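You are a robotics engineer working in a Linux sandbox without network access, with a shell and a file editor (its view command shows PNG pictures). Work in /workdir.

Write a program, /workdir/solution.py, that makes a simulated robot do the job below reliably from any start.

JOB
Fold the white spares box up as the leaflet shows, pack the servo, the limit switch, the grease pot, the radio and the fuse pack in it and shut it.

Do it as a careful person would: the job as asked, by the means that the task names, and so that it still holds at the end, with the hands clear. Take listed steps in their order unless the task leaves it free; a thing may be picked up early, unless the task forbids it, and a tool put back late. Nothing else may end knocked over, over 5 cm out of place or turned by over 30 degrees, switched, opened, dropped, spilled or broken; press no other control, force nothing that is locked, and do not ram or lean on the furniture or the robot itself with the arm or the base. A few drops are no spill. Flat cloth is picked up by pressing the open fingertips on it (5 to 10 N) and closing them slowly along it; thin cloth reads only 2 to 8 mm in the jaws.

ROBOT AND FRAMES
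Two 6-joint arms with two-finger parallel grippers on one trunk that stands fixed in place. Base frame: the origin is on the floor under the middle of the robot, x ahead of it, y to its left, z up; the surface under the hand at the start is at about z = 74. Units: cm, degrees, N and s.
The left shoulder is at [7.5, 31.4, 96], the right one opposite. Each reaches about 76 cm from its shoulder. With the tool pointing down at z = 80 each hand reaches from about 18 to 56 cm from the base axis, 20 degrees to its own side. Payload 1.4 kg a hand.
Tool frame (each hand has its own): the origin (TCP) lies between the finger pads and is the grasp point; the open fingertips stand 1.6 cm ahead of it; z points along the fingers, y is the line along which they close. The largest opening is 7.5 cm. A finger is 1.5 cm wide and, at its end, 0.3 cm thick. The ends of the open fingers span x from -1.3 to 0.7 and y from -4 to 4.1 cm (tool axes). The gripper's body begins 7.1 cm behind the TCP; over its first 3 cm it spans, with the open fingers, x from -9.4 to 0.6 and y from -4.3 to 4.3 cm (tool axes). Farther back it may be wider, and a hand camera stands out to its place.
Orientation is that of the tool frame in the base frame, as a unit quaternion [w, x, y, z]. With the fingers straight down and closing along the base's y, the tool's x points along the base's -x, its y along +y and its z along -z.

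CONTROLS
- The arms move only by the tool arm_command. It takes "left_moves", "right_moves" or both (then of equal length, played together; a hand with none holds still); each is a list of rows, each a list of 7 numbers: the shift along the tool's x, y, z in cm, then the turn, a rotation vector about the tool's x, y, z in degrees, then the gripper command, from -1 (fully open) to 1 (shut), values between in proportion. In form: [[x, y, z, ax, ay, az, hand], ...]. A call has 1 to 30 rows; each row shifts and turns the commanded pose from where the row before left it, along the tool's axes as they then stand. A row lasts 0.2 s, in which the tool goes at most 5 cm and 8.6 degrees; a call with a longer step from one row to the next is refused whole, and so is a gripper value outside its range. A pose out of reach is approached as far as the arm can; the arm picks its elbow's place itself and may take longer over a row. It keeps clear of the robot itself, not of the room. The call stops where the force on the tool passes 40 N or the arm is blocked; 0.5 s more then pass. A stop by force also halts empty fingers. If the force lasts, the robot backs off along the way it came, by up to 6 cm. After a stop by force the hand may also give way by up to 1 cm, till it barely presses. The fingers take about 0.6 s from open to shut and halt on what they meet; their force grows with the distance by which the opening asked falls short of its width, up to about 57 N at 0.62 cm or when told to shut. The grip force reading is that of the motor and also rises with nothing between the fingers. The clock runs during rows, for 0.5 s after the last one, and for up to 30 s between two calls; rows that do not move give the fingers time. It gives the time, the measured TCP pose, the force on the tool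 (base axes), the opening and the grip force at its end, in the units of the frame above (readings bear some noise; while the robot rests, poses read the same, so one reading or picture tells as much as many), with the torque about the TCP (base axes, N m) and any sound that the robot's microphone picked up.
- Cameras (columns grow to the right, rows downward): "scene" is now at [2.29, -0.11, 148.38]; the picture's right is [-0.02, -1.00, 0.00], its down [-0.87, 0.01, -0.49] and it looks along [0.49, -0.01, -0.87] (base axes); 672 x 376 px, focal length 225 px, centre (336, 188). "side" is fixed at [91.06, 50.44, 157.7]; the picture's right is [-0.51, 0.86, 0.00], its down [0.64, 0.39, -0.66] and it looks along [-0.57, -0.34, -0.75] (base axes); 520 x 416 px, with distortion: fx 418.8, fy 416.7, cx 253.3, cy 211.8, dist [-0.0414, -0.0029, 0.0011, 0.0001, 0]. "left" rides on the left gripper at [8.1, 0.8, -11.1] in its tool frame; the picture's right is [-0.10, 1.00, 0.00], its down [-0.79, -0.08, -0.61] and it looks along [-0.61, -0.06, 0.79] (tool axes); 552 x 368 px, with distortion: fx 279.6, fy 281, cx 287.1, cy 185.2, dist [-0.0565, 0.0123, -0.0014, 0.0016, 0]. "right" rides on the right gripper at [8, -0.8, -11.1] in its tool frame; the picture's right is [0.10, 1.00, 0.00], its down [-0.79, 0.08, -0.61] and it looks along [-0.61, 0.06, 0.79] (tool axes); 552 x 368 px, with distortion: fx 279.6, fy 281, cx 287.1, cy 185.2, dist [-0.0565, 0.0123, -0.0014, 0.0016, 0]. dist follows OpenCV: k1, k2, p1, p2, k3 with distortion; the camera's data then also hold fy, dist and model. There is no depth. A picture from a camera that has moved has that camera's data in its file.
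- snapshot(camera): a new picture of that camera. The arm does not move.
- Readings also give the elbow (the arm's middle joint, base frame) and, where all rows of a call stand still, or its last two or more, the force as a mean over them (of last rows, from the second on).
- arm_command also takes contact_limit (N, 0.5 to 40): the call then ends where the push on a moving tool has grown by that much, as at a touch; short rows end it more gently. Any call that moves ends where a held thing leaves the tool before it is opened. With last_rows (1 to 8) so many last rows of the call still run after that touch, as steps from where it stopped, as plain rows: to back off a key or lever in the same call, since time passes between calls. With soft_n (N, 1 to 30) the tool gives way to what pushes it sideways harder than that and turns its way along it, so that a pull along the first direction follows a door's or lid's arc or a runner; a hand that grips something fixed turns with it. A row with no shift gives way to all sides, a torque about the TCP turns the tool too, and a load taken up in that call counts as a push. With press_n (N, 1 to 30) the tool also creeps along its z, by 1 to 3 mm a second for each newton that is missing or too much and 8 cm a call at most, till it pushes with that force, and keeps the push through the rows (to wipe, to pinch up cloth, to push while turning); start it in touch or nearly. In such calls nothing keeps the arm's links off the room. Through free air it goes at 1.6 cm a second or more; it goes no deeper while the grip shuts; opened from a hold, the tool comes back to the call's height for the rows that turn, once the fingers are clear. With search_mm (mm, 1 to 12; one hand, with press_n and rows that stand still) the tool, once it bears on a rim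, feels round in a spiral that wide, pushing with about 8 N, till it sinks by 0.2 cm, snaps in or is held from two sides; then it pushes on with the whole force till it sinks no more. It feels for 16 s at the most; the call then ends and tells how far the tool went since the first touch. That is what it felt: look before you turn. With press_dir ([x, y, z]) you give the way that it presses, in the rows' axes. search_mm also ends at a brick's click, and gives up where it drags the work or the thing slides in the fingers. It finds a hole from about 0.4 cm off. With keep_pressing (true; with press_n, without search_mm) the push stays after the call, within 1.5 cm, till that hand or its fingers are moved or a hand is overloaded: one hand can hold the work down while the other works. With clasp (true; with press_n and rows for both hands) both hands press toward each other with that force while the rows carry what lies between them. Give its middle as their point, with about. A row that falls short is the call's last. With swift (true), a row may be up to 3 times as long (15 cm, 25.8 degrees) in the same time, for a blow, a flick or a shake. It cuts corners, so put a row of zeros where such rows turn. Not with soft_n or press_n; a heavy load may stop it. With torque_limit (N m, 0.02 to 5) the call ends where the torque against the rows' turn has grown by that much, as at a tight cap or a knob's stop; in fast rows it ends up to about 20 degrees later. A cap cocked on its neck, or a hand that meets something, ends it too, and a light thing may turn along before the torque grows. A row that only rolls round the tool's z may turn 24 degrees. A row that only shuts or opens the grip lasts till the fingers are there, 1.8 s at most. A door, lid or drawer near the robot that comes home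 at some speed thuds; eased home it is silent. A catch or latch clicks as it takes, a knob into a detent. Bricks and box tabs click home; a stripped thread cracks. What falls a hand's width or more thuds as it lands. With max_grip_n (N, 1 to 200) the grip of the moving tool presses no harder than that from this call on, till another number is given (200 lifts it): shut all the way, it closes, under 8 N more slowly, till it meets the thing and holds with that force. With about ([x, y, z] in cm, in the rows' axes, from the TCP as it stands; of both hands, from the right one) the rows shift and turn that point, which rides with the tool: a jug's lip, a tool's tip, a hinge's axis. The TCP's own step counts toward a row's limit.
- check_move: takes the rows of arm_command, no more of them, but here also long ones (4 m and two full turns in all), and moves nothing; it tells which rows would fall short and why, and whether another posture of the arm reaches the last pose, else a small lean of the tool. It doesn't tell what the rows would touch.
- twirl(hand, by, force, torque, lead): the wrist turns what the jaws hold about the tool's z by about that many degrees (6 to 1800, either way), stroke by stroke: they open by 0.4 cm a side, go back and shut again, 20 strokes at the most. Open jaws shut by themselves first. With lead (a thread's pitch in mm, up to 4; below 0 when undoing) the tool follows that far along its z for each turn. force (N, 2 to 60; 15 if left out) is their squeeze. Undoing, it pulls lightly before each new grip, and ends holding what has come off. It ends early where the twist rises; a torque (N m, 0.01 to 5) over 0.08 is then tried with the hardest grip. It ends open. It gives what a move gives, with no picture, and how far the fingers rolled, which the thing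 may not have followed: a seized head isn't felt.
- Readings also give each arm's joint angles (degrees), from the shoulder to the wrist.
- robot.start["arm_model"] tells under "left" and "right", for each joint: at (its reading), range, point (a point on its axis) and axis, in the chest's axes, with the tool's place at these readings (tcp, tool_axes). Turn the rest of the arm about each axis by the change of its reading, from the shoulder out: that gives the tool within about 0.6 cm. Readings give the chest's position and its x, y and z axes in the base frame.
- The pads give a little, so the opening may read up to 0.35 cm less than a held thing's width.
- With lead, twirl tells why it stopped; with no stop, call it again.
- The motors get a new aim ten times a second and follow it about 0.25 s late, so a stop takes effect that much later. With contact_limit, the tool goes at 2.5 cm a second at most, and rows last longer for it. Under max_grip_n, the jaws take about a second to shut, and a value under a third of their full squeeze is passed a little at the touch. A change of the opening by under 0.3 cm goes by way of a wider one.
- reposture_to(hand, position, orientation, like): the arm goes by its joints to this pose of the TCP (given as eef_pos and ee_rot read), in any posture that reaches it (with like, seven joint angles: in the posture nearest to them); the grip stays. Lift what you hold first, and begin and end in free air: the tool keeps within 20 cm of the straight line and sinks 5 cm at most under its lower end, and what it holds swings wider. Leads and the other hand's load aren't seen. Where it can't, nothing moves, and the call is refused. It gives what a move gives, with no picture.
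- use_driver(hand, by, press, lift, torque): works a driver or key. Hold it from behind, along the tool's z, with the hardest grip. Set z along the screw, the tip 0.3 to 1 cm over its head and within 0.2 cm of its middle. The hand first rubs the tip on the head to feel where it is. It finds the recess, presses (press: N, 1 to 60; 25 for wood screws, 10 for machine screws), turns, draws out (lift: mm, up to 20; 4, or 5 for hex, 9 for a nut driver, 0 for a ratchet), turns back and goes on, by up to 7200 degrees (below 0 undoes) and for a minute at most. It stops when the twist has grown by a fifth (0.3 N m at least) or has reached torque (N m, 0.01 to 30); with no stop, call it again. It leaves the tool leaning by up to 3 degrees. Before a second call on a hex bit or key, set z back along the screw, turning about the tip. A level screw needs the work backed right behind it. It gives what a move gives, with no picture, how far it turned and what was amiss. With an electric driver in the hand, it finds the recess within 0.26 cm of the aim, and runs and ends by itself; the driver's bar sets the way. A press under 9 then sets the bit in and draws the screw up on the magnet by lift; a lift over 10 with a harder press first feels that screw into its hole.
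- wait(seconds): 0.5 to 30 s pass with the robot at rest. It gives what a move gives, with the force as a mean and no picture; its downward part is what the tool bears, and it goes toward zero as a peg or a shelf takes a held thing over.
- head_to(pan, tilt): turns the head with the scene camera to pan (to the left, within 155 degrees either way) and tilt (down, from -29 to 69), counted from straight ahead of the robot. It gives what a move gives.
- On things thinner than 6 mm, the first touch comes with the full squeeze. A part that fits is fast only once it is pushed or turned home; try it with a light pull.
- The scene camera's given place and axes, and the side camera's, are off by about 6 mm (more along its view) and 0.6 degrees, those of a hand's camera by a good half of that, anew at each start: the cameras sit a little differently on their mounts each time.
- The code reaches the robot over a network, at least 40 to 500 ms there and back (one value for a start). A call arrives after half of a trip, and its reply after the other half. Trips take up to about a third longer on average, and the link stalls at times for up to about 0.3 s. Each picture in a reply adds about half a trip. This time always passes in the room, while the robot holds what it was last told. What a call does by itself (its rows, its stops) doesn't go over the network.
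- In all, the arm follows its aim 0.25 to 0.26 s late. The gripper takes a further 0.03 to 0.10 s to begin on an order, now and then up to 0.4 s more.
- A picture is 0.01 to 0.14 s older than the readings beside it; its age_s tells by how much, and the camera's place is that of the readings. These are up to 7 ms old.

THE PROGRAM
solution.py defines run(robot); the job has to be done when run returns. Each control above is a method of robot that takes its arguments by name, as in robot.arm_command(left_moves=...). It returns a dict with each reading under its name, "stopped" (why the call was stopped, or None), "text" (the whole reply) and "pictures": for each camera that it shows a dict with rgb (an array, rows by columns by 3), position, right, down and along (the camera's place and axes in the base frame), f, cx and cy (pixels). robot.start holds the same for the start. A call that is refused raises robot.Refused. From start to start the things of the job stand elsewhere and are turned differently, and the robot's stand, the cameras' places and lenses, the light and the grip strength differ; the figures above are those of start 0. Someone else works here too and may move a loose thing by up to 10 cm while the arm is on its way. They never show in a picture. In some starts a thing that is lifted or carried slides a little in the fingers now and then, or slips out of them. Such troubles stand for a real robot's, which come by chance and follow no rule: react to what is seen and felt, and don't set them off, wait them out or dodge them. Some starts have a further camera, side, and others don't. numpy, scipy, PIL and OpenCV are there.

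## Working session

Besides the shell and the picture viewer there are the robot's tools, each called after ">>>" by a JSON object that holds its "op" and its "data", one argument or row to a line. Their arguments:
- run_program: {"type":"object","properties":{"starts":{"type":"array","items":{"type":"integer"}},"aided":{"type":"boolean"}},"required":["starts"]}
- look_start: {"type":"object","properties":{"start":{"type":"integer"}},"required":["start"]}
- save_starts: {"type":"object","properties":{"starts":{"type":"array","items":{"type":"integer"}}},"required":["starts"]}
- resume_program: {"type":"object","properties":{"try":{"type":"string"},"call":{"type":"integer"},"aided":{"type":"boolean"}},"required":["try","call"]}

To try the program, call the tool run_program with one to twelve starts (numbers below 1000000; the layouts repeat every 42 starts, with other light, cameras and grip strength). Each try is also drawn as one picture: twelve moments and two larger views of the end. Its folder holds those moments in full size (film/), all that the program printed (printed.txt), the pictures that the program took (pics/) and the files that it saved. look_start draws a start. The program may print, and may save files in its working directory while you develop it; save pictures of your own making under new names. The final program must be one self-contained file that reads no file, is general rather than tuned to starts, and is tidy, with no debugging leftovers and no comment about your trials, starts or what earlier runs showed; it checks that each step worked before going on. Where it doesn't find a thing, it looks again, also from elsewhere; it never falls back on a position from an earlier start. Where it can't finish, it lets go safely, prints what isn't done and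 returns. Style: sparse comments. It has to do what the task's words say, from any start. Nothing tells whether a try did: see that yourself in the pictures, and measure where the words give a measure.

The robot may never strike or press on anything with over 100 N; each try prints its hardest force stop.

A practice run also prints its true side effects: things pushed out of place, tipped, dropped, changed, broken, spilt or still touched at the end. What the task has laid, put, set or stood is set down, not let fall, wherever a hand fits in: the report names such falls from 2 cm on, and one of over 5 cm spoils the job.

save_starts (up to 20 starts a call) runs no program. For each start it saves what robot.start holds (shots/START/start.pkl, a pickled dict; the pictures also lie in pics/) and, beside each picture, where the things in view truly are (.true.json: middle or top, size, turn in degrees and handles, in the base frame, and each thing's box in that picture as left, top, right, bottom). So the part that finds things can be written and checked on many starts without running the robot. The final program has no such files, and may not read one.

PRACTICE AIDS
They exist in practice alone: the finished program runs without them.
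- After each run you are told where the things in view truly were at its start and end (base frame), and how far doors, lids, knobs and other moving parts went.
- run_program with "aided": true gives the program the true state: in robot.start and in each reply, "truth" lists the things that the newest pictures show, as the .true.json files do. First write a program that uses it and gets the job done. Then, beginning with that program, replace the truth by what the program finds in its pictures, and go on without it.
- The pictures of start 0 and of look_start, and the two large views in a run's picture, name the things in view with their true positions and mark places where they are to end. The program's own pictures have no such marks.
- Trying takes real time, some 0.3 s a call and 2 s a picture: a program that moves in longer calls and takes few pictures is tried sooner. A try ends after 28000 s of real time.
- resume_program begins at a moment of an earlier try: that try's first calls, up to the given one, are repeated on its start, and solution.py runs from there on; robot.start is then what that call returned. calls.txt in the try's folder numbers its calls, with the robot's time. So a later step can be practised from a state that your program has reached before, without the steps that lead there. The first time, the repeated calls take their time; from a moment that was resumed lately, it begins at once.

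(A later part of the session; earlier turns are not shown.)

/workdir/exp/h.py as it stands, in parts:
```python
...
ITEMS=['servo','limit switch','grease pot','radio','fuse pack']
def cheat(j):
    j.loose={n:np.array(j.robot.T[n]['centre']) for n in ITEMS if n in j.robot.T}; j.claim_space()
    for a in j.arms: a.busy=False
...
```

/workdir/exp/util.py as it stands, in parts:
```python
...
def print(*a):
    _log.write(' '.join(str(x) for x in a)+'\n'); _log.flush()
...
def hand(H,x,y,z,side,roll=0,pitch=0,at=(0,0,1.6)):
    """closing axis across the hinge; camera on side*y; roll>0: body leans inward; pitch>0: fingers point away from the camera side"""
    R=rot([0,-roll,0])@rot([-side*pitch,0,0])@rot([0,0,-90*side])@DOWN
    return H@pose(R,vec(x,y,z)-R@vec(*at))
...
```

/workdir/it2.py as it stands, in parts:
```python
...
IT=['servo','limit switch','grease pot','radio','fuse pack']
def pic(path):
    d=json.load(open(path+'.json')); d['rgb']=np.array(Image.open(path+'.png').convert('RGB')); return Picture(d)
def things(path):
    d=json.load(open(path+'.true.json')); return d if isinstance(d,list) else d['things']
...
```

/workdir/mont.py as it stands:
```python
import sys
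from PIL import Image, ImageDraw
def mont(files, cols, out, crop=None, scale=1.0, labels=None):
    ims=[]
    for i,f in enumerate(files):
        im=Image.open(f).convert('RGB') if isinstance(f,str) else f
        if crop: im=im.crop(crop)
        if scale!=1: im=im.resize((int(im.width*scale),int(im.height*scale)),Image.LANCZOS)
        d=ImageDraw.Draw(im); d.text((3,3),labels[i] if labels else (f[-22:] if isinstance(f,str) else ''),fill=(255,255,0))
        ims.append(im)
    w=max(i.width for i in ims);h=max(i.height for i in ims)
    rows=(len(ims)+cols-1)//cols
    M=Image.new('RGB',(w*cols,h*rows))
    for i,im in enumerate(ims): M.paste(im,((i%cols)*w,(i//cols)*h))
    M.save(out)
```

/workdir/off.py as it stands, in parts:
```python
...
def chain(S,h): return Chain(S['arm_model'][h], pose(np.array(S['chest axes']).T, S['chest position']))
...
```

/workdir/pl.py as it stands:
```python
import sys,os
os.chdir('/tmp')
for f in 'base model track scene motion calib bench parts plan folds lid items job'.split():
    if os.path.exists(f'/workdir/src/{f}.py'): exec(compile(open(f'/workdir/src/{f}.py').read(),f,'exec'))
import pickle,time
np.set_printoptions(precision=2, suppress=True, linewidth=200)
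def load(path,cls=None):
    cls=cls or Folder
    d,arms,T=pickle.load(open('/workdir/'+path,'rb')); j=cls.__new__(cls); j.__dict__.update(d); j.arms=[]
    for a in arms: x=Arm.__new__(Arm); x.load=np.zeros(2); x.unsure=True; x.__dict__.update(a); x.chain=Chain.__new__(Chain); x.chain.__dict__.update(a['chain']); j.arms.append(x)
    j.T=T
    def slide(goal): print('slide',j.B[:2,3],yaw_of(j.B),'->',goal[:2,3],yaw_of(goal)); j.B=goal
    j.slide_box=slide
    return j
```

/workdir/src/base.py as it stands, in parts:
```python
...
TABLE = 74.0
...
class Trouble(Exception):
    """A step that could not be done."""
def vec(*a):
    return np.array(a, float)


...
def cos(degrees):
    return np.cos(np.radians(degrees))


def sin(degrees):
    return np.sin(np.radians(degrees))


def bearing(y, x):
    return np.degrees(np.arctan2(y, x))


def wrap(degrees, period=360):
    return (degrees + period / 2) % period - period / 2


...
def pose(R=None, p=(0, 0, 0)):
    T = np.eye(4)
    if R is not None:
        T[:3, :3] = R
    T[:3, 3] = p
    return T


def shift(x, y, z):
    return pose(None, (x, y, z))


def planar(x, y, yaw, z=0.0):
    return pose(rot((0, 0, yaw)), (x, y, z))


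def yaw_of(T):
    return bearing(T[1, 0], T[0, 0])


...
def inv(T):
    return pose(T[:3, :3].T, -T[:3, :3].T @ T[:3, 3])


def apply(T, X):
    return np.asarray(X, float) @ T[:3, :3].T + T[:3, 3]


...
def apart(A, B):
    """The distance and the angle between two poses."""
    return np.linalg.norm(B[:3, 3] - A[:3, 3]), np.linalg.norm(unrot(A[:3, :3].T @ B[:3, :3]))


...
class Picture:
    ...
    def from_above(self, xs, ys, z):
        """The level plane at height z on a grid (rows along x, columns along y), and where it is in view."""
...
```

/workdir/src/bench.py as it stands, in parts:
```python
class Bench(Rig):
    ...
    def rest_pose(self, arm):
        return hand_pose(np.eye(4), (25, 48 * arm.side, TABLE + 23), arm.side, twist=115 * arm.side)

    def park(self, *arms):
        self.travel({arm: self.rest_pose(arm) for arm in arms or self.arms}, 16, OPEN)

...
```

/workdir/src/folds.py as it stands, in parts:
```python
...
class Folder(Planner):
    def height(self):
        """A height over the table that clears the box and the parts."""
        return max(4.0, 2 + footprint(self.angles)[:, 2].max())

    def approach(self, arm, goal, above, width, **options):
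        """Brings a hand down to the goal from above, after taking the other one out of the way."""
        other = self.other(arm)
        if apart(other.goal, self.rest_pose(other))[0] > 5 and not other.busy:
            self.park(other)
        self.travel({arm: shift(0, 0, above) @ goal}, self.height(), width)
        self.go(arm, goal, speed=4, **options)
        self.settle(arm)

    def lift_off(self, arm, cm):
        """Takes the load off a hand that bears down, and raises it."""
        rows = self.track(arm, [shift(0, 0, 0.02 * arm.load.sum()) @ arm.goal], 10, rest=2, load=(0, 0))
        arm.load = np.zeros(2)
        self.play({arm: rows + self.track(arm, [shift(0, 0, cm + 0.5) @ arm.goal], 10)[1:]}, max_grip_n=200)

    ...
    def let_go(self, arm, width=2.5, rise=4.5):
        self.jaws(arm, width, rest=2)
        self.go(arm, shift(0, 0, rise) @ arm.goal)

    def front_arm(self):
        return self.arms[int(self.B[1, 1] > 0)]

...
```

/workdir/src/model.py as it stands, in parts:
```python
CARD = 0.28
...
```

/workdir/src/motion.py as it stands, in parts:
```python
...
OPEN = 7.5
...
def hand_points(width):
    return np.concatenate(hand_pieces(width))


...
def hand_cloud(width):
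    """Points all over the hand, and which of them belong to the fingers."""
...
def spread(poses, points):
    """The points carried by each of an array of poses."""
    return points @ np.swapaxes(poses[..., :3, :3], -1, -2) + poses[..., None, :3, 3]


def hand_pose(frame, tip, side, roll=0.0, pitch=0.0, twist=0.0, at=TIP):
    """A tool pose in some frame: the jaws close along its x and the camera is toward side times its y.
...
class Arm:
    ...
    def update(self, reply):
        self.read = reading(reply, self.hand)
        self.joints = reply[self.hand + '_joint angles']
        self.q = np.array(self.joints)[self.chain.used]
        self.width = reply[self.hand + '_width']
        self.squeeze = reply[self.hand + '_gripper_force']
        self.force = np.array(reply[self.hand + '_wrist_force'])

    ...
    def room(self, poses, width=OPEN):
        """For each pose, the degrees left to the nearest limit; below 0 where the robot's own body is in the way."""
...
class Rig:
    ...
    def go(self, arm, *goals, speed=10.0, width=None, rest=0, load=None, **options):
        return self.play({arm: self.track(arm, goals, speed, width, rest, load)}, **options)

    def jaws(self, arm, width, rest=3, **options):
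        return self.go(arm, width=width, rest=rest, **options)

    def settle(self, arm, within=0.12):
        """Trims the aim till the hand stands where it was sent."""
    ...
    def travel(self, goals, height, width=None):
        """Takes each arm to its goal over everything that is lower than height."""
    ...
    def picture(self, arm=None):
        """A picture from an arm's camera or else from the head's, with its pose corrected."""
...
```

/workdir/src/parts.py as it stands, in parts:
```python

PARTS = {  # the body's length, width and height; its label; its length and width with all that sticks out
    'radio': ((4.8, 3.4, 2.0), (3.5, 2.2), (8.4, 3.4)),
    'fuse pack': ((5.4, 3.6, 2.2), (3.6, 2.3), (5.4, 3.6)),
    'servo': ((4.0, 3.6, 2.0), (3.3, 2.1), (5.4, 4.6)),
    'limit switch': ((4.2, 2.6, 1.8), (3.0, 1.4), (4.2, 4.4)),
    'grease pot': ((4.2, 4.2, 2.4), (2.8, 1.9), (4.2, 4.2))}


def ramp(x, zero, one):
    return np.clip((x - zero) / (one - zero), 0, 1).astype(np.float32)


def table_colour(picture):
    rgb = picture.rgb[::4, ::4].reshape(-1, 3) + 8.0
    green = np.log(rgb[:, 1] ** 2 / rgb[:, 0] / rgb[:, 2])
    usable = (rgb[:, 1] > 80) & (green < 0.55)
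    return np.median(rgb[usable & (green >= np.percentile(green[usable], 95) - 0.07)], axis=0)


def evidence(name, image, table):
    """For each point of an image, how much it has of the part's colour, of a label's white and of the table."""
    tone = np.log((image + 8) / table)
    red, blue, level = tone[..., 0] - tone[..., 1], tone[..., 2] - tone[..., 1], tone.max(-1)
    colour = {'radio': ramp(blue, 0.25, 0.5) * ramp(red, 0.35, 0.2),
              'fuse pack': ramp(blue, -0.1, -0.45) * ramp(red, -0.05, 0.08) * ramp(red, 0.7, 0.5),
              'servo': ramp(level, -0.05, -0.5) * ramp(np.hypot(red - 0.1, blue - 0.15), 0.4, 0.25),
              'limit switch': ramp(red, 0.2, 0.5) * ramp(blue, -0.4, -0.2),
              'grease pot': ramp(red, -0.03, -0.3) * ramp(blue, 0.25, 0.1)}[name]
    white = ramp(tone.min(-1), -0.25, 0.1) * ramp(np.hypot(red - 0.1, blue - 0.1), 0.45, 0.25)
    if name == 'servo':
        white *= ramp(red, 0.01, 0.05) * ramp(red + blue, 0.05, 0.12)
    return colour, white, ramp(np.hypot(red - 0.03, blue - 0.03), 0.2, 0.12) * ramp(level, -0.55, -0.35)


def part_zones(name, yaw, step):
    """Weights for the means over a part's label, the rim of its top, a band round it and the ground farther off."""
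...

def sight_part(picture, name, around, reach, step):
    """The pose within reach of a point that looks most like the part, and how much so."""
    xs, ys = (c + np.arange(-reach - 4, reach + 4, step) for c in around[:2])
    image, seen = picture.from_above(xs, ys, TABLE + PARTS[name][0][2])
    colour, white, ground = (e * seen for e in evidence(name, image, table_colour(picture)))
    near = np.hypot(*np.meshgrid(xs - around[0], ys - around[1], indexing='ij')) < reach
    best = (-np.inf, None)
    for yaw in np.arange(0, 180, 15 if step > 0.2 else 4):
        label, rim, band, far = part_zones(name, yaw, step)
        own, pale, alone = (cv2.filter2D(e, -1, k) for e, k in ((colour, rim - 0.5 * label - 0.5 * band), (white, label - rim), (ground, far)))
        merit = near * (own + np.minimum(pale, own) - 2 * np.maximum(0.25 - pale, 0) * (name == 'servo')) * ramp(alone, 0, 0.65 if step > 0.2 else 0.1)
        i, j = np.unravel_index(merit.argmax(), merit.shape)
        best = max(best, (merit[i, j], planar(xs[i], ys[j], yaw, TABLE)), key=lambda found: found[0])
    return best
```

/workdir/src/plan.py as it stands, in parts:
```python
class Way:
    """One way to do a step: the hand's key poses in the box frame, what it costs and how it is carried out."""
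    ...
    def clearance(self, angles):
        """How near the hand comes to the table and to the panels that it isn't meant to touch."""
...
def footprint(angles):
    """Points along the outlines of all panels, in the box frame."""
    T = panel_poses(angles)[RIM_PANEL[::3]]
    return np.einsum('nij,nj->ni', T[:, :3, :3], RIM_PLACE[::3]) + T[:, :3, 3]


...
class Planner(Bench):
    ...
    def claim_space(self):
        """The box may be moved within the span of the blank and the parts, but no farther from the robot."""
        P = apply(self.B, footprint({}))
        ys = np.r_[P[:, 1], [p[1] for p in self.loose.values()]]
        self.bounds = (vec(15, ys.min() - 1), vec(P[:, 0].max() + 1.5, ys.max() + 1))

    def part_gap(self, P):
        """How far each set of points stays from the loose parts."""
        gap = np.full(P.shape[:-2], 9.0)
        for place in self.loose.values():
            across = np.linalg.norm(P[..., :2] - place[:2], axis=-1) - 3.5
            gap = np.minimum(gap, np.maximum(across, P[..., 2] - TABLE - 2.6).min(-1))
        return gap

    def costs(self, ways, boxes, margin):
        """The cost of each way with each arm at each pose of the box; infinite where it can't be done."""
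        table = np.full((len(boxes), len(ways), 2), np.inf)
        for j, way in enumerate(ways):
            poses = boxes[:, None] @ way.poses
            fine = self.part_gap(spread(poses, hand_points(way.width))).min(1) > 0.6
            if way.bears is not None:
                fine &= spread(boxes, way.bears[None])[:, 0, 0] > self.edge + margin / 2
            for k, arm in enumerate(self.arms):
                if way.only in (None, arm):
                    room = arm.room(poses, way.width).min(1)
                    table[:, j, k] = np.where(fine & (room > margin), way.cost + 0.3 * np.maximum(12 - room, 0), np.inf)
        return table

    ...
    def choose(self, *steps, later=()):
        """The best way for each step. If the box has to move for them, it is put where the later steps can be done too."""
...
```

View /workdir/v/a.png

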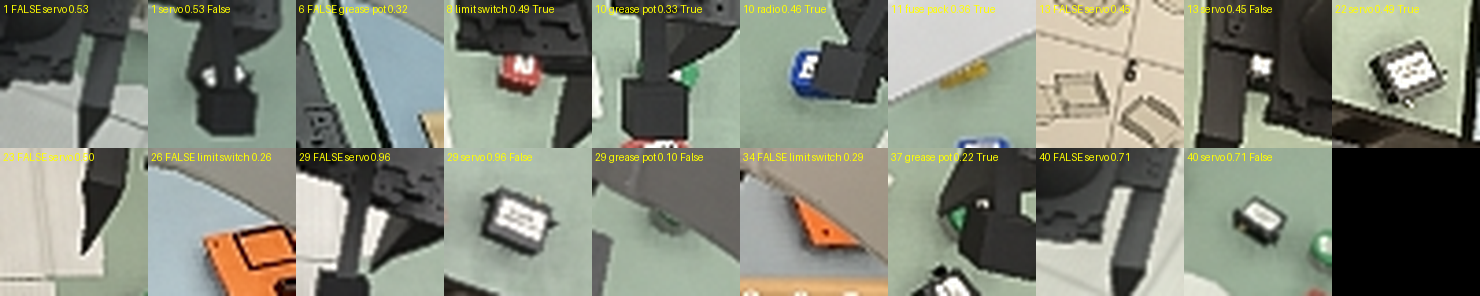

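```bash
cd /workdir && python3 - <<'E'
s=open('src/parts.py').read()
s=s.replace("ramp(np.hypot(red - 0.03, blue - 0.03), 0.2, 0.12) * ramp(level, -0.55, -0.35)","ramp(np.hypot(red, blue), 0.15, 0.09) * ramp(level, -0.55, -0.35)")
a=s.index("def sight_part")
s=s[:a]+'''def sight_part(picture, name, around, reach, step, apart_from=()):
    """How much the likeliest thing within reach of a point looks like the part, and its pose."""
    xs, ys = (c + np.arange(-reach - 4, reach + 4, step) for c in around[:2])
    image, seen = picture.from_above(xs, ys, TABLE + PARTS[name][0][2])
    colour, white, ground = (e * seen for e in evidence(name, image, table_colour(picture)))
    allowed = np.hypot(xs[:, None] - around[0], ys - around[1]) < reach
    for x, y in apart_from:
        allowed &= np.hypot(xs[:, None] - x, ys - y) > 4
    if reach > 20:
        allowed = allowed * ramp(cv2.filter2D(ground, -1, part_zones(name, 0, step)[3]), 0, 0.5)
    found = []
    for yaw in np.arange(0, 180, 50 * step if reach > 20 else 4):
        label, rim, band, _ = part_zones(name, yaw, step)
        own, pale = cv2.filter2D(colour, -1, rim - (label + band) / 2), cv2.filter2D(white, -1, label - rim)
        merit = allowed * (own + np.minimum(pale, own) - 2 * np.maximum(0.25 - pale, 0) * (name == 'servo'))
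        i, j = np.unravel_index(merit.argmax(), merit.shape)
        found.append((float(merit[i, j]), xs[i], ys[j], yaw))
    merit, x, y, yaw = max(found)
    return merit, planar(x, y, yaw, TABLE)
'''
open('src/parts.py','w').write(s)
E
python3 it3.py | head -14
cat > it5.py <<'E'
exec(open('it2.py').read().split("if __name__")[0])
res={n:[] for n in IT}; ims=[];lab=[]; t0=time.time(); k=0
for s in range(42):
  for cam in ('left','right'):
    p=pic(f'shots/{s}/pics/000_{cam}')
    for t in things(f'shots/{s}/pics/000_{cam}'):
        n=t['name']
        if n in IT and 'box' in t:
            l,tp,r,b=t['box']
            if l>5 and tp>5 and r<545 and b<360 and np.linalg.norm(p.T[:3,3]-t['centre'])<45:
                m,P=sight_part(p,n,t['centre'],11,0.15); k+=1
                e=wrap(yaw_of(P)-t['yaw'],180); d=np.linalg.norm(P[:2,3]-t['centre'][:2])
                res[n].append((m,d,abs(e)))
                if m<0.9 or d>5 or abs(e)>9:
                    q=Picture.__new__(Picture); q.__dict__.update(p.__dict__); q.T=inv(planar(*P[:2,3],yaw_of(P)))@p.T; g=np.arange(-6,6,0.07)
                    ims.append(Image.fromarray(q.from_above(g,g,TABLE+2)[0].astype(np.uint8))); lab.append(f'{s} {n} {m:.2f} {d:.1f} {e:.0f}')
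print((time.time()-t0)/k)
for n in IT: print(n,len(res[n]),np.percentile(res[n],[10,50,90],axis=0).T.tolist())
mont(ims[:40],8,'v/a.png',labels=lab)
for s in (0,7,13,22,33,39):
    f=sorted(glob.glob(f'runs/056_start{s}/pics/*scene.png'))[2][:-4]; p=pic(f); T={t['name']:t for t in things(f'shots/{s}/pics/000_scene')}
    out=[]
    for n in IT:
        m,P=sight_part(p,n,T['white spares box']['centre'],55,0.3); m2,P2=sight_part(p,n,T['white spares box']['centre'],55,0.3,[P[:2,3]])
        out.append(f"{n[:5]} {m:.2f} ({np.linalg.norm(P[:2,3]-T[n]['centre'][:2]) if n in T else -1:.1f}) next {m2:.2f}")
    print(s,f[-9:],' | '.join(out))
E
python3 it5.py
```

```text
0.24336409255077965
servo 27 [[1.0619818449020386, 1.335561990737915, 1.420786190032959], [0.5874125828334749, 1.5000000000000107, 2.3431767214348147], [0.5999999999999915, 2.0, 4.0]]
limit switch 14 [[1.1569125652313232, 1.4436383247375488, 1.6116679549217225], [0.4982309660733447, 1.2454696120211834, 1.8721478000299883], [0.0, 1.0, 2.700000000000001]]
grease pot 10 [[1.256356680393219, 1.5997844338417053, 1.660383665561676], [0.4693338909939467, 1.1667261889578209, 1.9697673159491336], [0.9, 2.0, 4.0]]
radio 15 [[1.3695856571197509, 1.487971305847168, 1.5712855577468872], [0.8915779092790084, 1.3829316685938915, 2.521993842168551], [0.40000000000000013, 2.0, 4.0]]
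fuse pack 10 [[1.0188691020011902, 1.4139044880867004, 1.5472163915634154], [1.1965713342842452, 1.5443445211480822, 4.46388181864975], [0.0, 2.499999999999993, 4.0]]
0 048_scene servo 0.66 (0.3) next 0.43 | limit 1.10 (0.5) next 0.12 | greas 0.99 (0.4) next 0.10 | radio 0.88 (0.1) next 0.25 | fuse  0.92 (0.7) next 0.26
7 048_scene servo 1.04 (0.7) next 0.41 | limit 1.36 (0.7) next 0.22 | greas 1.21 (1.3) next 0.07 | radio 1.14 (0.7) next 0.23 | fuse  1.05 (1.1) next 0.29
13 049_scene servo 0.97 (0.5) next 0.40 | limit 1.28 (0.4) next 0.15 | greas 1.29 (0.1) next 0.06 | radio 1.48 (1.6) next 0.27 | fuse  1.17 (1.1) next 0.35
22 049_scene servo 0.56 (0.8) next 0.43 | limit 1.39 (1.8) next 0.21 | greas 1.12 (1.7) next 0.13 | radio 1.32 (1.5) next 0.33 | fuse  1.16 (1.6) next 0.34
33 049_scene servo 1.04 (1.3) next 0.41 | limit 1.33 (1.9) next 0.23 | greas 1.33 (1.9) next 0.10 | radio 0.96 (1.8) next 0.25 | fuse  1.12 (1.1) next 0.33
39 049_scene servo 0.86 (0.7) next 0.51 | limit 1.02 (0.8) next 0.24 | greas 0.95 (1.1) next 0.07 | radio 0.88 (1.3) next 0.22 | fuse  1.07 (0.6) next 0.27Traceback (most recent call last):
  File "/workdir/it3.py", line 17, in <module>
    q=Picture.__new__(Picture); q.__dict__.update(p.__dict__); q.rgb=p.rgb.copy(); l,t,r,b=tr['box']; q.rgb[t-2:b+2,l-2:r+2]=table_colour(p)-8
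                                                                                           ~~^^^^^^^
KeyError: 'box'
```

View /workdir/v/a.png

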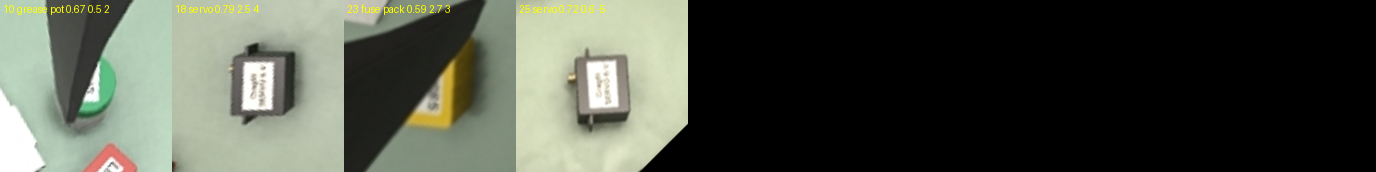

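```bash
cd /workdir && python3 - <<'E'
s=open('src/plan.py').read()
s=s.replace("[p[1] for p in self.loose.values()]","[T[1, 3] for T in self.loose.values()]")
s=s.replace('''    def part_gap(self, P):
        """How far each set of points stays from the loose parts."""
        gap = np.full(P.shape[:-2], 9.0)
        for place in self.loose.values():
            across = np.linalg.norm(P[..., :2] - place[:2], axis=-1) - 3.5
            gap = np.minimum(gap, np.maximum(across, P[..., 2] - TABLE - 2.6).min(-1))
        return gap
''','''    def part_gap(self, P, but=()):
        return gap_to({name: T for name, T in self.loose.items() if name not in but}, P)
''')
s=s.replace("self.part_gap(spread(poses, hand_points(way.width))).min(1)","self.part_gap(spread(poses, hand_points(way.width)), way.touches).min(1)")
open('src/plan.py','w').write(s)
s=open('src/parts.py').read()
old=s[s.index("PARTS = {"):s.index("def ramp")]
s=s.replace(old,'''PARTS = {  # the body's length, width and height; its label; its length and width with all that sticks out
    'servo': ((4.0, 3.6, 2.0), (3.3, 2.1), (5.4, 4.6)),
    'limit switch': ((4.2, 2.6, 1.8), (3.0, 1.4), (4.2, 4.4)),
    'grease pot': ((4.2, 4.2, 2.4), (2.8, 1.9), (4.2, 4.2)),
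    'radio': ((4.8, 3.4, 2.0), (3.5, 2.2), (8.4, 3.4)),
    'fuse pack': ((5.4, 3.6, 2.2), (3.6, 2.3), (5.4, 3.6))}


def outline(name):
    """Points round a part, in its own frame."""
    turns = np.arange(0, 360, 7.5)
    P = np.c_[cos(turns), sin(turns), 0 * turns]
    return (P if name == 'grease pot' else P / np.abs(P).max(1)[:, None]) * (*PARTS[name][2], 0) / 2


def gap_to(parts, P):
    """How far each set of points stays from the parts that lie at these poses."""
    gap = np.full(P.shape[:-2], 9.0)
    for name, T in parts.items():
        Q = np.abs(apply(inv(T), P))
        across = np.hypot(Q[..., 0], Q[..., 1]) - 2.1 if name == 'grease pot' else (Q[..., :2] - vec(*PARTS[name][2]) / 2).max(-1)
        gap = np.minimum(gap, np.maximum(across, Q[..., 2] - PARTS[name][0][2]).min(-1))
    return gap


''')
open('src/parts.py','w').write(s)
s=open('exp/h.py').read()
s=s.replace("j.loose={n:np.array(j.robot.T[n]['centre']) for n in ITEMS if n in j.robot.T}","j.loose={n:planar(*j.robot.T[n]['centre'][:2],j.robot.T[n]['yaw'],TABLE) for n in ITEMS if n in j.robot.T}")
open('exp/h.py','w').write(s)
E
cat > src/items.py <<'E'


HOLD = np.array([(-7.3, -6.8), (7.3, 7.7)])  # the part of the floor that the wings and the flap leave free


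def picking_ways(name, P, square=True):
    """Grips on a part that lies at P in the box frame. Square ones are fit for carrying it."""
    ways = []
    for twist, pitch in itertools.product(range(0, 360, 15), (0, 12, 24, 33, 41, 47)):
        across = abs(sin(twist)) > 0.7
        skew = 0 if name == 'grease pot' else abs(wrap(twist, 90))
        if square and (skew or pitch > 41) or name == 'radio' and abs(sin(twist)) < 0.4:
            continue
        grip = hand_pose(np.eye(4), (0, 0, 1.05), 1, 0, pitch, twist, at=vec(0.1, 0, 0.9))
        span = PARTS[name][2][int(across)]
        cost = pitch / 12 + skew / 8 + 3 * (across == (name == 'limit switch') and name != 'grease pot')
        ways.append(Way(cost, [shift(0, 0, 3.5) @ P @ grip, P @ grip], OPEN if skew else min(span + 2.2, OPEN), [name],
                        grip=grip, span=span, kind=(pitch, across and name != 'grease pot')))
    return ways


def packing_ways(name, pick, packed, angles, end):
    """Places on the floor for a part in this grip, as near to that end of the box as the other parts allow."""
    ways, width = [], pick.span + 0.6
    cloud, finger = hand_cloud(round(width, 1))
    for yaw in range(0, 360, 30 if name == 'grease pot' else 90):
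        turned = planar(0, 0, yaw, CARD)
        rim = apply(turned, outline(name))
        low, high = HOLD - (rim[:, :2].min(0), rim[:, :2].max(0))
        places = np.array([shift(u, v, 0) @ turned for u, v in itertools.product(*np.linspace(low, high, 15).T)])
        points = np.r_[outline(name), outline(name) / 2, apply(pick.grip, cloud[finger])]
        gap = gap_to(packed, spread(places, points))
        cost = 5 * np.maximum(0.9 - gap, 0) + (6 - end * places[:, 1, 3]) / 2 + (6 - np.abs(places[:, 0, 3])) / 6
        tried = (Way(pick.cost + cost[i], [places[i] @ pick.grip, shift(0, 0, 7.5) @ places[i] @ pick.grip], round(width, 1),
                     only=pick.arm, pick=pick, place=places[i]) for i in np.argsort(cost) if gap[i] > 0.25)
        ways += itertools.islice((way for way in tried if way.clearance(angles) > 0.7), 2)
    return ways


def stowed(name, P):
    rim = apply(P, outline(name))[:, :2]
    return (rim > HOLD[0] - 0.6).all() and (rim < HOLD[1] + 0.6).all()


class Packer(Folder):
    def __init__(self, robot):
        super().__init__(robot)
        self.packed = {}

    def overviews(self):
        """Pictures of the table, from the head and then from the hands."""
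        self.park()
        yield self.picture()
        for arm, spot in itertools.product(self.arms, (self.B[:2, 3], (40, 35), (55, 25), (45, 55))):
            x, y = spot if spot is not None and not isinstance(spot, tuple) else (spot[0], spot[1] * arm.side)
            heading = bearing(y - arm.chain.points[0, 1], x - arm.chain.points[0, 0])
            goal = hand_pose(np.eye(4), (x, y, TABLE + 18), 1, 0, 30, heading + 90)
            if arm.room(goal[None])[0] > 3:
                self.travel({arm: goal}, 12, OPEN)
                yield self.picture(arm)
                self.park(arm)

    def spot(self, name, wrong=()):
        """Searches the table and the box for a part, but not at the wrong places."""
        areas = [(self.B[:2, 3], 60), (self.B[:2, 3], 12), (apply(self.B, (0, 22, 0)), 14)]
        for picture in self.overviews():
            merit, P = max((sight_part(picture, name, *area, 0.3, wrong) for area in areas), key=lambda found: found[0])
            if merit > 0.52:
                return P
        raise Trouble(f'the {name} was not found')

    def close_look(self, arm, name, P):
        merit, P = sight_part(self.picture(arm), name, P[:2, 3], 12, 0.15)
        return P if merit > 0.55 else None

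    def picks(self, name, square=True):
        """The grips on a part that are in reach, the best of each kind for each arm."""
        ways = [w for w in picking_ways(name, inv(self.B) @ self.loose[name], square) if w.clearance(self.angles) > 0.6]
        table = self.costs(ways, self.B[None], 3 if square else 0.5)[0]
        found = {}
        for j, k in zip(*np.unravel_index(np.argsort(table, None), table.shape)):
            if np.isfinite(table[j, k]) and (k, ways[j].kind) not in found:
                found[k, ways[j].kind] = Way(**{**vars(ways[j]), 'arm': self.arms[k], 'cost': table[j, k]})
        return list(found.values())

    def grasp(self, name, pick):
        """Looks at the part from just above it and shuts the jaws on it. Tells whether they hold it."""
        arm, P = pick.arm, self.loose.pop(name)
        self.hover(arm, shift(0, 0, 3.5) @ P @ pick.grip, pick.width)
        seen = self.close_look(arm, name, P)
        if seen is None:
            return False
        turn = 0 if name == 'grease pot' else wrap(yaw_of(seen) - yaw_of(P), 180)
        self.loose[name] = seen = planar(*seen[:2, 3], yaw_of(P) + turn, TABLE)
        if apart(seen, P)[0] > 1.5 or abs(turn) > 12:
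            return False
        self.go(arm, shift(0, 0, 2.2) @ seen @ pick.grip, speed=5)
        self.settle(arm, 0.2)
        if not self.go(arm, seen @ pick.grip, speed=4):
            self.settle(arm, 0.2)
            self.jaws(arm, 0, rest=6, max_grip_n=30)
            if arm.width > 1.4:
                return True
        self.let_go(arm, pick.width)
        return False

    def draw_nearer(self, name):
        """Slides a part that no square grip reaches to a free place nearer to the robot."""
        picks = self.picks(name, False)
        if not picks:
            raise Trouble(f'the {name} is out of reach')
        pick = picks[0]
        if self.grasp(name, pick):
            arm, P = pick.arm, self.loose[name]
            rim = apply(self.B, footprint(self.angles))

            def fitness(move):
                path = spread(np.array([shift(*s * move) @ P for s in (0.3, 0.6, 1)]), outline(name))
                free = min(self.part_gap(path, [name]).min(), np.linalg.norm(path[:, ::4, None] - rim, axis=-1).min(), path[..., 0].min() - self.edge)
                return 3 * min(free, 4) + min(arm.room(np.array([shift(*move) @ arm.goal]))[0], 12) / 2 - abs(
                    np.linalg.norm(P[:2, 3] + move[:2] - arm.chain.points[0, :2]) - 42)

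            move = max((r * vec(cos(a), sin(a), 0) for r in (4, 8, 12) for a in range(0, 360, 20)), key=fitness)
            self.go(arm, shift(*move) @ arm.goal, speed=6)
            self.loose[name] = shift(*move) @ P
            self.let_go(arm, OPEN, 3.5)
            self.note_part(arm, name, self.loose[name])

    def note_part(self, arm, name, P):
        """Looks where a part lies now, and counts it as packed or loose."""
        self.loose.pop(name, None)
        P = self.close_look(arm, name, P)
        if P is not None and stowed(name, inv(self.B) @ P):
            self.packed[name] = shift(0, 0, CARD) @ inv(self.B) @ P
        elif P is not None:
            self.loose[name] = P

    def stow(self, name, way):
        """Carries the held part into the box and sets it down."""
        arm, held = way.arm, way.arm.width
        del self.loose[name]
        self.travel({arm: self.B @ way.poses[1]}, self.height() + 0.6)
        if arm.width > 1.4:
            self.go(arm, shift(0, 0, 3) @ self.B @ way.poses[0], speed=6)
            self.settle(arm)
            self.go(arm, shift(0, 0, -0.1) @ self.B @ way.poses[0], speed=3.5, rest=1)
            self.settle(arm, 0.25)
            self.jaws(arm, held + 1.0, rest=3)
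            self.go(arm, self.B @ way.poses[1], speed=6)
        self.jaws(arm, OPEN, max_grip_n=200)
        self.note_part(arm, name, self.B @ way.place)

    def pack(self, name):
        wrong = []
        for _ in range(8):
            if name in self.packed:
                return
            if name not in self.loose:
                self.loose[name] = self.spot(name, wrong)
            picks, before = self.picks(name), self.loose[name]
            if not picks:
                self.draw_nearer(name)
                continue
            end = -1 if picks[0].arm is self.front_arm() else 1
            way = self.choose([w for pick in picks for w in packing_ways(name, pick, self.packed, self.angles, end)])
            if self.grasp(name, way.pick):
                self.stow(name, way)
            elif name not in self.loose:
                wrong.append(before[:2, 3])
        raise Trouble(f'the {name} could not be packed')
E
python3 - <<'E'
s=open('/workdir/src/folds.py').read()
old=s[s.index("    def approach(self"):s.index("    def lift_off")]
s=s.replace(old,'''    def hover(self, arm, goal, width):
        """Takes a hand to the goal over the top of the box, after taking the other one out of the way."""
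        other = self.other(arm)
        if apart(other.goal, self.rest_pose(other))[0] > 5 and not other.busy:
            self.park(other)
        self.travel({arm: goal}, self.height(), width)

    def approach(self, arm, goal, above, width, **options):
        self.hover(arm, shift(0, 0, above) @ goal, width)
        self.go(arm, goal, speed=4, **options)
        self.settle(arm)

''')
open('/workdir/src/folds.py','w').write(s)
E
cat > it6.py <<'E'
exec(open('it2.py').read().split("if __name__")[0])
import copy
base=load('runs/057_start13/ck_flaps.pkl',Packer)
base.angles.update({'back ear+':88,'back ear-':88})
for s in map(int,sys.argv[1:]):
    T={}
    for cam in ('scene','left','right','side'):
        if os.path.exists(f'shots/{s}/pics/000_{cam}.true.json'): T.update({t['name']:t for t in things(f'shots/{s}/pics/000_{cam}')})
    j=copy.copy(base); b=T['white spares box']; j.B=planar(*b['centre'][:2],b['yaw'],TABLE); j.packed={}
    j.loose={n:planar(*T[n]['centre'][:2],T[n]['yaw'],TABLE) for n in IT if n in T}; j.edge=j.B[0,3]-16; j.claim_space()
    out=[f'{s} B({j.B[0,3]:.0f},{j.B[1,3]:.0f},{yaw_of(j.B):.0f})']; t0=time.time()
    def slide(goal): out.append(f'slide({goal[0,3]:.0f},{goal[1,3]:.0f},{yaw_of(goal):.0f})'); j.B=goal
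    j.slide_box=slide
    for n in list(j.loose):
        picks=j.picks(n)
        if not picks:
            p=j.picks(n,False); out.append(f'{n[:5]} FAR({j.loose[n][0,3]:.0f},{j.loose[n][1,3]:.0f}) {p[0].kind if p else "UNREACHABLE"}')
            for k in range(3):
                j.loose[n]=shift(-5,0,0)@j.loose[n]; picks=j.picks(n)
                if picks: break
            if not picks: continue
        end=-1 if picks[0].arm is j.front_arm() else 1
        try: w=j.choose([w for p in picks for w in packing_ways(n,p,j.packed,j.angles,end)])
        except Trouble: out.append(n+' NOWAY'); continue
        out.append(f'{n[:3]} {w.arm.hand[0]}{w.pick.kind[0]} {w.place[0,3]:.1f},{w.place[1,3]:.1f} g{gap_to(j.packed,apply(w.place,outline(n))):.1f}')
        j.packed[n]=w.place; del j.loose[n]
    print(' | '.join(out),f'{time.time()-t0:.0f}s',flush=True)
E
(python3 it6.py $(seq 0 2 41) > v/o1.txt 2>&1 &); timeout 550 python3 it6.py $(seq 1 2 41) > v/o2.txt 2>&1; cat v/o1.txt v/o2.txt
```

```text
0 B(38,10,18) | ser r0 -4.3,-4.1 g9.0 | lim r24 3.0,-4.6 g2.9 | gre r0 -5.2,2.7 g2.0 | rad l12 3.1,4.4 g2.0 | fus l12 3.3,0.5 g0.5 4s
2 B(51,4,2) | ser r12 -4.6,-3.8 g9.0 | lim r33 3.0,-3.9 g2.8 | gre r33 -3.7,1.9 g1.3 | rad l33 3.1,5.2 g1.0 | fus l33 3.3,1.2 g0.5 3s
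4 B(46,12,-12) | ser r24 -4.3,-4.1 g9.0 | lim r33 3.6,-4.0 g3.4 | gre l33 3.7,1.2 g0.9 | rad l0 -3.1,4.4 g0.9 | fuse  FAR(66,47) (47, np.False_) | fuse pack NOWAY 4s
6 B(48,-5,1) | ser r0 -4.3,-4.1 g9.0 | lim r12 3.0,-4.6 g2.9 | gre r0 -5.2,3.4 g2.7 | radio FAR(73,31) (47, True) | rad l24 2.2,5.2 g1.1 | fus l33 2.6,0.5 g1.0 4s
8 B(38,-1,8) | ser r0 -4.3,-4.1 g9.0 | lim r0 3.7,-4.6 g3.6 | gre r0 4.5,1.2 g1.5 | rad l0 -2.2,5.2 g1.3 | fus l0 -3.3,1.2 g0.5 5s
10 B(43,5,14) | ser r0 -4.3,-4.1 g9.0 | lim r24 4.4,-4.0 g4.2 | gre r12 -4.5,1.9 g1.2 | rad l0 2.7,4.4 g0.9 | fus l0 2.6,0.5 g0.5 5s
12 B(49,-12,-6) | ser r0 -4.3,-4.1 g9.0 | lim r0 3.0,-4.6 g2.9 | gre r0 -5.2,1.9 g1.2 | rad l33 0.9,6.0 g0.9 | slide(47,-9,-6) | fus l33 2.0,1.2 g1.3 4s
14 B(44,0,29) | ser r0 -4.3,-4.1 g9.0 | lim r24 4.4,-4.0 g4.2 | gre r24 3.0,1.2 g0.9 | rad l12 -1.3,6.0 g1.0 | fus l0 -3.3,2.0 g0.5 3s
16 B(46,-14,-5) | ser r0 -4.3,-4.1 g9.0 | lim r0 3.7,-4.6 g3.6 | gre r24 4.5,1.2 g1.5 | rad l24 -3.1,4.4 g1.6 | fuse pack NOWAY 4s
18 B(50,0,2) | ser r0 -4.3,-4.1 g9.0 | lim r24 3.6,-4.0 g3.4 | gre r12 -5.2,1.9 g1.2 | rad l24 2.2,5.2 g1.5 | fus l33 2.6,1.2 g0.5 4s
20 B(42,-7,32) | ser r0 -4.3,-4.1 g9.0 | lim r0 3.7,-4.6 g3.6 | gre r24 4.5,1.2 g1.5 | rad l0 -2.2,5.2 g1.3 | fus l12 -3.3,1.2 g0.5 4s
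22 B(38,5,-4) | ser r0 -4.3,-4.1 g9.0 | lim r0 3.0,-4.6 g2.9 | gre r33 3.7,1.2 g1.5 | rad l0 -3.1,4.4 g0.9 | fuse pack NOWAY 3s
24 B(46,6,-25) | ser r12 -4.3,-4.1 g9.0 | lim r24 3.7,-4.6 g3.6 | gre r33 3.7,1.2 g1.5 | rad l0 -3.1,4.4 g0.9 | fuse pack NOWAY 4s
26 B(43,-4,-7) | ser r0 -3.3,-4.5 g9.0 | lim r33 3.7,-4.6 g2.2 | gre r0 -5.2,1.2 g1.3 | rad l12 -1.3,6.0 g1.0 | fus l24 4.6,1.2 g1.3 4s
28 B(40,-4,-10) | ser r0 -4.3,-4.1 g9.0 | lim r0 3.7,-4.6 g3.6 | gre r0 4.5,1.2 g1.5 | rad l33 0.9,6.0 g1.0 | fus l12 -4.6,2.0 g0.5 4s
30 B(33,10,13) | ser r0 -4.3,-4.1 g9.0 | lim r12 3.7,-4.6 g3.6 | gre r24 4.5,1.2 g1.5 | rad l0 -2.2,5.2 g1.3 | fus l12 -3.3,1.2 g0.5 5s
32 B(43,2,-26) | ser r0 -4.3,-4.1 g9.0 | lim r0 2.9,-4.0 g2.7 | gre r12 -5.2,1.9 g1.2 | rad l12 3.1,4.4 g2.1 | fus l0 3.3,0.5 g0.5 4s
34 B(49,-8,11) | servo FAR(73,-33) (47, True) | ser r41 -4.3,-3.4 g9.0 | lim r24 4.4,-4.0 g4.2 | gre r0 -5.2,2.7 g1.3 | rad l33 3.1,5.2 g2.1 | slide(47,4,53) | fus l33 1.3,0.5 g0.5 4s
36 B(42,-5,11) | ser r0 -4.3,-4.1 g9.0 | lim r0 3.7,-4.6 g3.6 | gre r0 4.5,1.2 g1.5 | rad l0 -2.2,5.2 g1.3 | fus l12 -3.3,1.2 g0.5 3s
38 B(38,-2,-4) | ser r0 -4.3,-4.1 g9.0 | limit FAR(25,-35) (0, True) | gre r24 3.7,-4.7 g3.6 | rad l0 -2.2,5.2 g4.9 | fus l12 3.9,0.5 g1.3 4s
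40 B(46,3,-15) | ser r41 -4.3,-3.4 g9.0 | lim r12 3.0,-4.6 g2.9 | gre r24 3.0,1.2 g1.5 | rad l12 -1.3,6.0 g1.0 | fuse pack NOWAY 3s
1 B(42,4,-12) | ser r0 -4.3,-4.1 g9.0 | lim r12 3.6,-4.7 g3.4 | gre r12 -5.2,1.9 g1.2 | rad l0 2.2,4.4 g1.2 | fus l0 3.3,0.5 g0.5 4s
3 B(43,-4,-15) | ser r0 -4.3,-4.1 g9.0 | lim r41 3.7,-3.2 g3.6 | gre r0 -5.2,1.9 g1.2 | rad l24 2.2,5.2 g1.5 | fus l0 2.6,1.2 g0.4 4s
5 B(39,-7,-17) | ser r0 -4.3,-4.1 g9.0 | lim r0 3.7,-4.6 g3.6 | gre r0 5.2,1.2 g1.5 | rad l0 -2.2,5.2 g1.9 | fus l0 -3.3,1.2 g0.5 4s
7 B(46,3,23) | ser r0 -4.3,-4.1 g9.0 | lim r24 3.6,-4.0 g3.4 | gre r33 -3.7,1.9 g1.2 | rad l12 4.0,3.5 g1.2 | fuse pack NOWAY 4s
9 B(49,7,33) | ser r24 -4.6,-3.8 g9.0 | limit FAR(74,-16) UNREACHABLE | lim r33 2.2,-4.0 g1.9 | gre r33 -3.7,1.9 g1.3 | rad l12 4.0,3.5 g1.2 | fuse pack NOWAY 4s
11 B(51,6,16) | servo FAR(71,-11) (47, True) | ser r41 -4.3,-3.4 g9.0 | lim r33 3.0,-3.9 g2.9 | gre r41 0.7,1.9 g1.2 | slide(49,-0,46) | rad l33 -0.9,6.0 g0.3 | fuse pack NOWAY 3s
13 B(42,2,18) | ser r33 -4.3,-4.1 g9.0 | lim r0 3.7,-2.4 g3.6 | gre r0 -5.2,1.9 g1.2 | rad l0 2.7,4.4 g1.6 | fuse pack NOWAY 4s
15 B(53,6,12) | ser r24 -4.6,-3.8 g9.0 | lim r33 2.2,-4.0 g1.9 | gre l24 -5.2,1.9 g1.3 | rad l24 2.2,5.2 g1.5 | fus l33 3.3,1.2 g0.5 5s
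17 B(36,8,25) | ser r0 -4.3,-4.1 g9.0 | lim r12 3.0,-4.6 g2.9 | gre r0 -5.2,1.9 g1.2 | rad l0 2.7,4.4 g1.6 | fus l0 3.3,0.5 g0.5 4s
19 B(47,10,-1) | ser r24 -4.3,-4.1 g9.0 | lim r33 3.0,-3.9 g2.9 | gre l0 -5.2,1.9 g1.2 | rad l0 3.2,3.5 g1.0 | fus l0 -0.8,3.7 g0.5 5s
21 B(41,3,9) | ser r0 -4.3,-4.1 g9.0 | lim l0 -4.5,5.5 g4.7 | gre r0 4.5,-4.7 g4.3 | rad l0 4.0,3.5 g1.9 | fus l0 -1.3,1.2 g0.3 6s
23 B(46,2,17) | ser r41 -4.3,-3.4 g9.0 | lim r24 4.4,-4.0 g4.2 | gre r12 -5.2,2.7 g1.3 | rad l12 3.1,4.4 g2.0 | fus l24 3.3,0.5 g0.5 4s
25 B(36,10,-14) | ser r0 -4.3,-4.1 g9.0 | lim r12 3.7,-4.6 g3.6 | gre r0 0.7,1.2 g1.2 | rad l0 -4.8,3.5 g0.7 | fus l0 3.3,5.9 g0.8 5s
27 B(46,5,-11) | ser r12 -4.3,-4.1 g9.0 | lim r41 3.6,-3.2 g3.4 | gre r24 -5.2,1.9 g1.2 | rad l33 0.9,6.0 g0.9 | fus l12 0.0,1.2 g0.4 4s
29 B(41,9,15) | ser r0 -4.3,-4.1 g9.0 | lim r24 4.4,-4.0 g4.2 | gre r24 3.0,1.2 g0.9 | rad l12 -1.3,6.0 g1.0 | fus l0 -3.3,2.0 g0.5 4s
31 B(47,15,36) | ser r33 -4.6,-3.8 g9.0 | limit FAR(69,-13) (47, np.False_) | lim r41 0.7,-4.0 g0.4 | gre l24 3.7,1.2 g0.9 | rad l12 -1.3,6.0 g1.1 | fus l24 -2.0,1.2 g0.9 6s
33 B(50,19,-179) | ser r41 3.6,4.4 g9.0 | slide(48,16,-179) | lim r41 -1.5,5.6 g0.5 | gre r41 2.2,-3.2 g2.8 | rad l41 -4.8,-2.6 g1.9 | fuse pack NOWAY 4s
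35 B(45,12,-17) | ser l12 -4.3,-4.1 g9.0 | lim r33 3.7,-4.6 g3.6 | gre r41 3.7,0.5 g0.7 | rad l0 -2.2,5.2 g1.4 | fuse  FAR(64,52) (41, np.False_) | fus l24 -3.3,1.2 g0.5 5s
37 B(44,0,-19) | ser r0 -4.3,-4.1 g9.0 | lim r12 3.7,-4.6 g3.6 | gre r0 -5.2,3.4 g2.7 | rad l33 3.1,5.2 g2.0 | fus l0 2.6,0.5 g1.0 5s
39 B(46,4,-20) | ser r0 -4.6,-3.8 g9.0 | lim r12 3.0,-4.6 g2.8 | greas FAR(73,-16) UNREACHABLE | gre r41 0.0,1.2 g0.9 | rad l24 -4.8,3.5 g0.8 | fus l0 2.6,5.9 g0.8 5s
41 B(36,4,10) | ser r33 -3.3,-4.5 g9.0 | lim r0 3.7,-4.6 g2.2 | gre r0 -5.2,1.2 g1.3 | rad l0 2.7,4.4 g1.9 | fus l0 3.3,0.5 g0.5 3s
```

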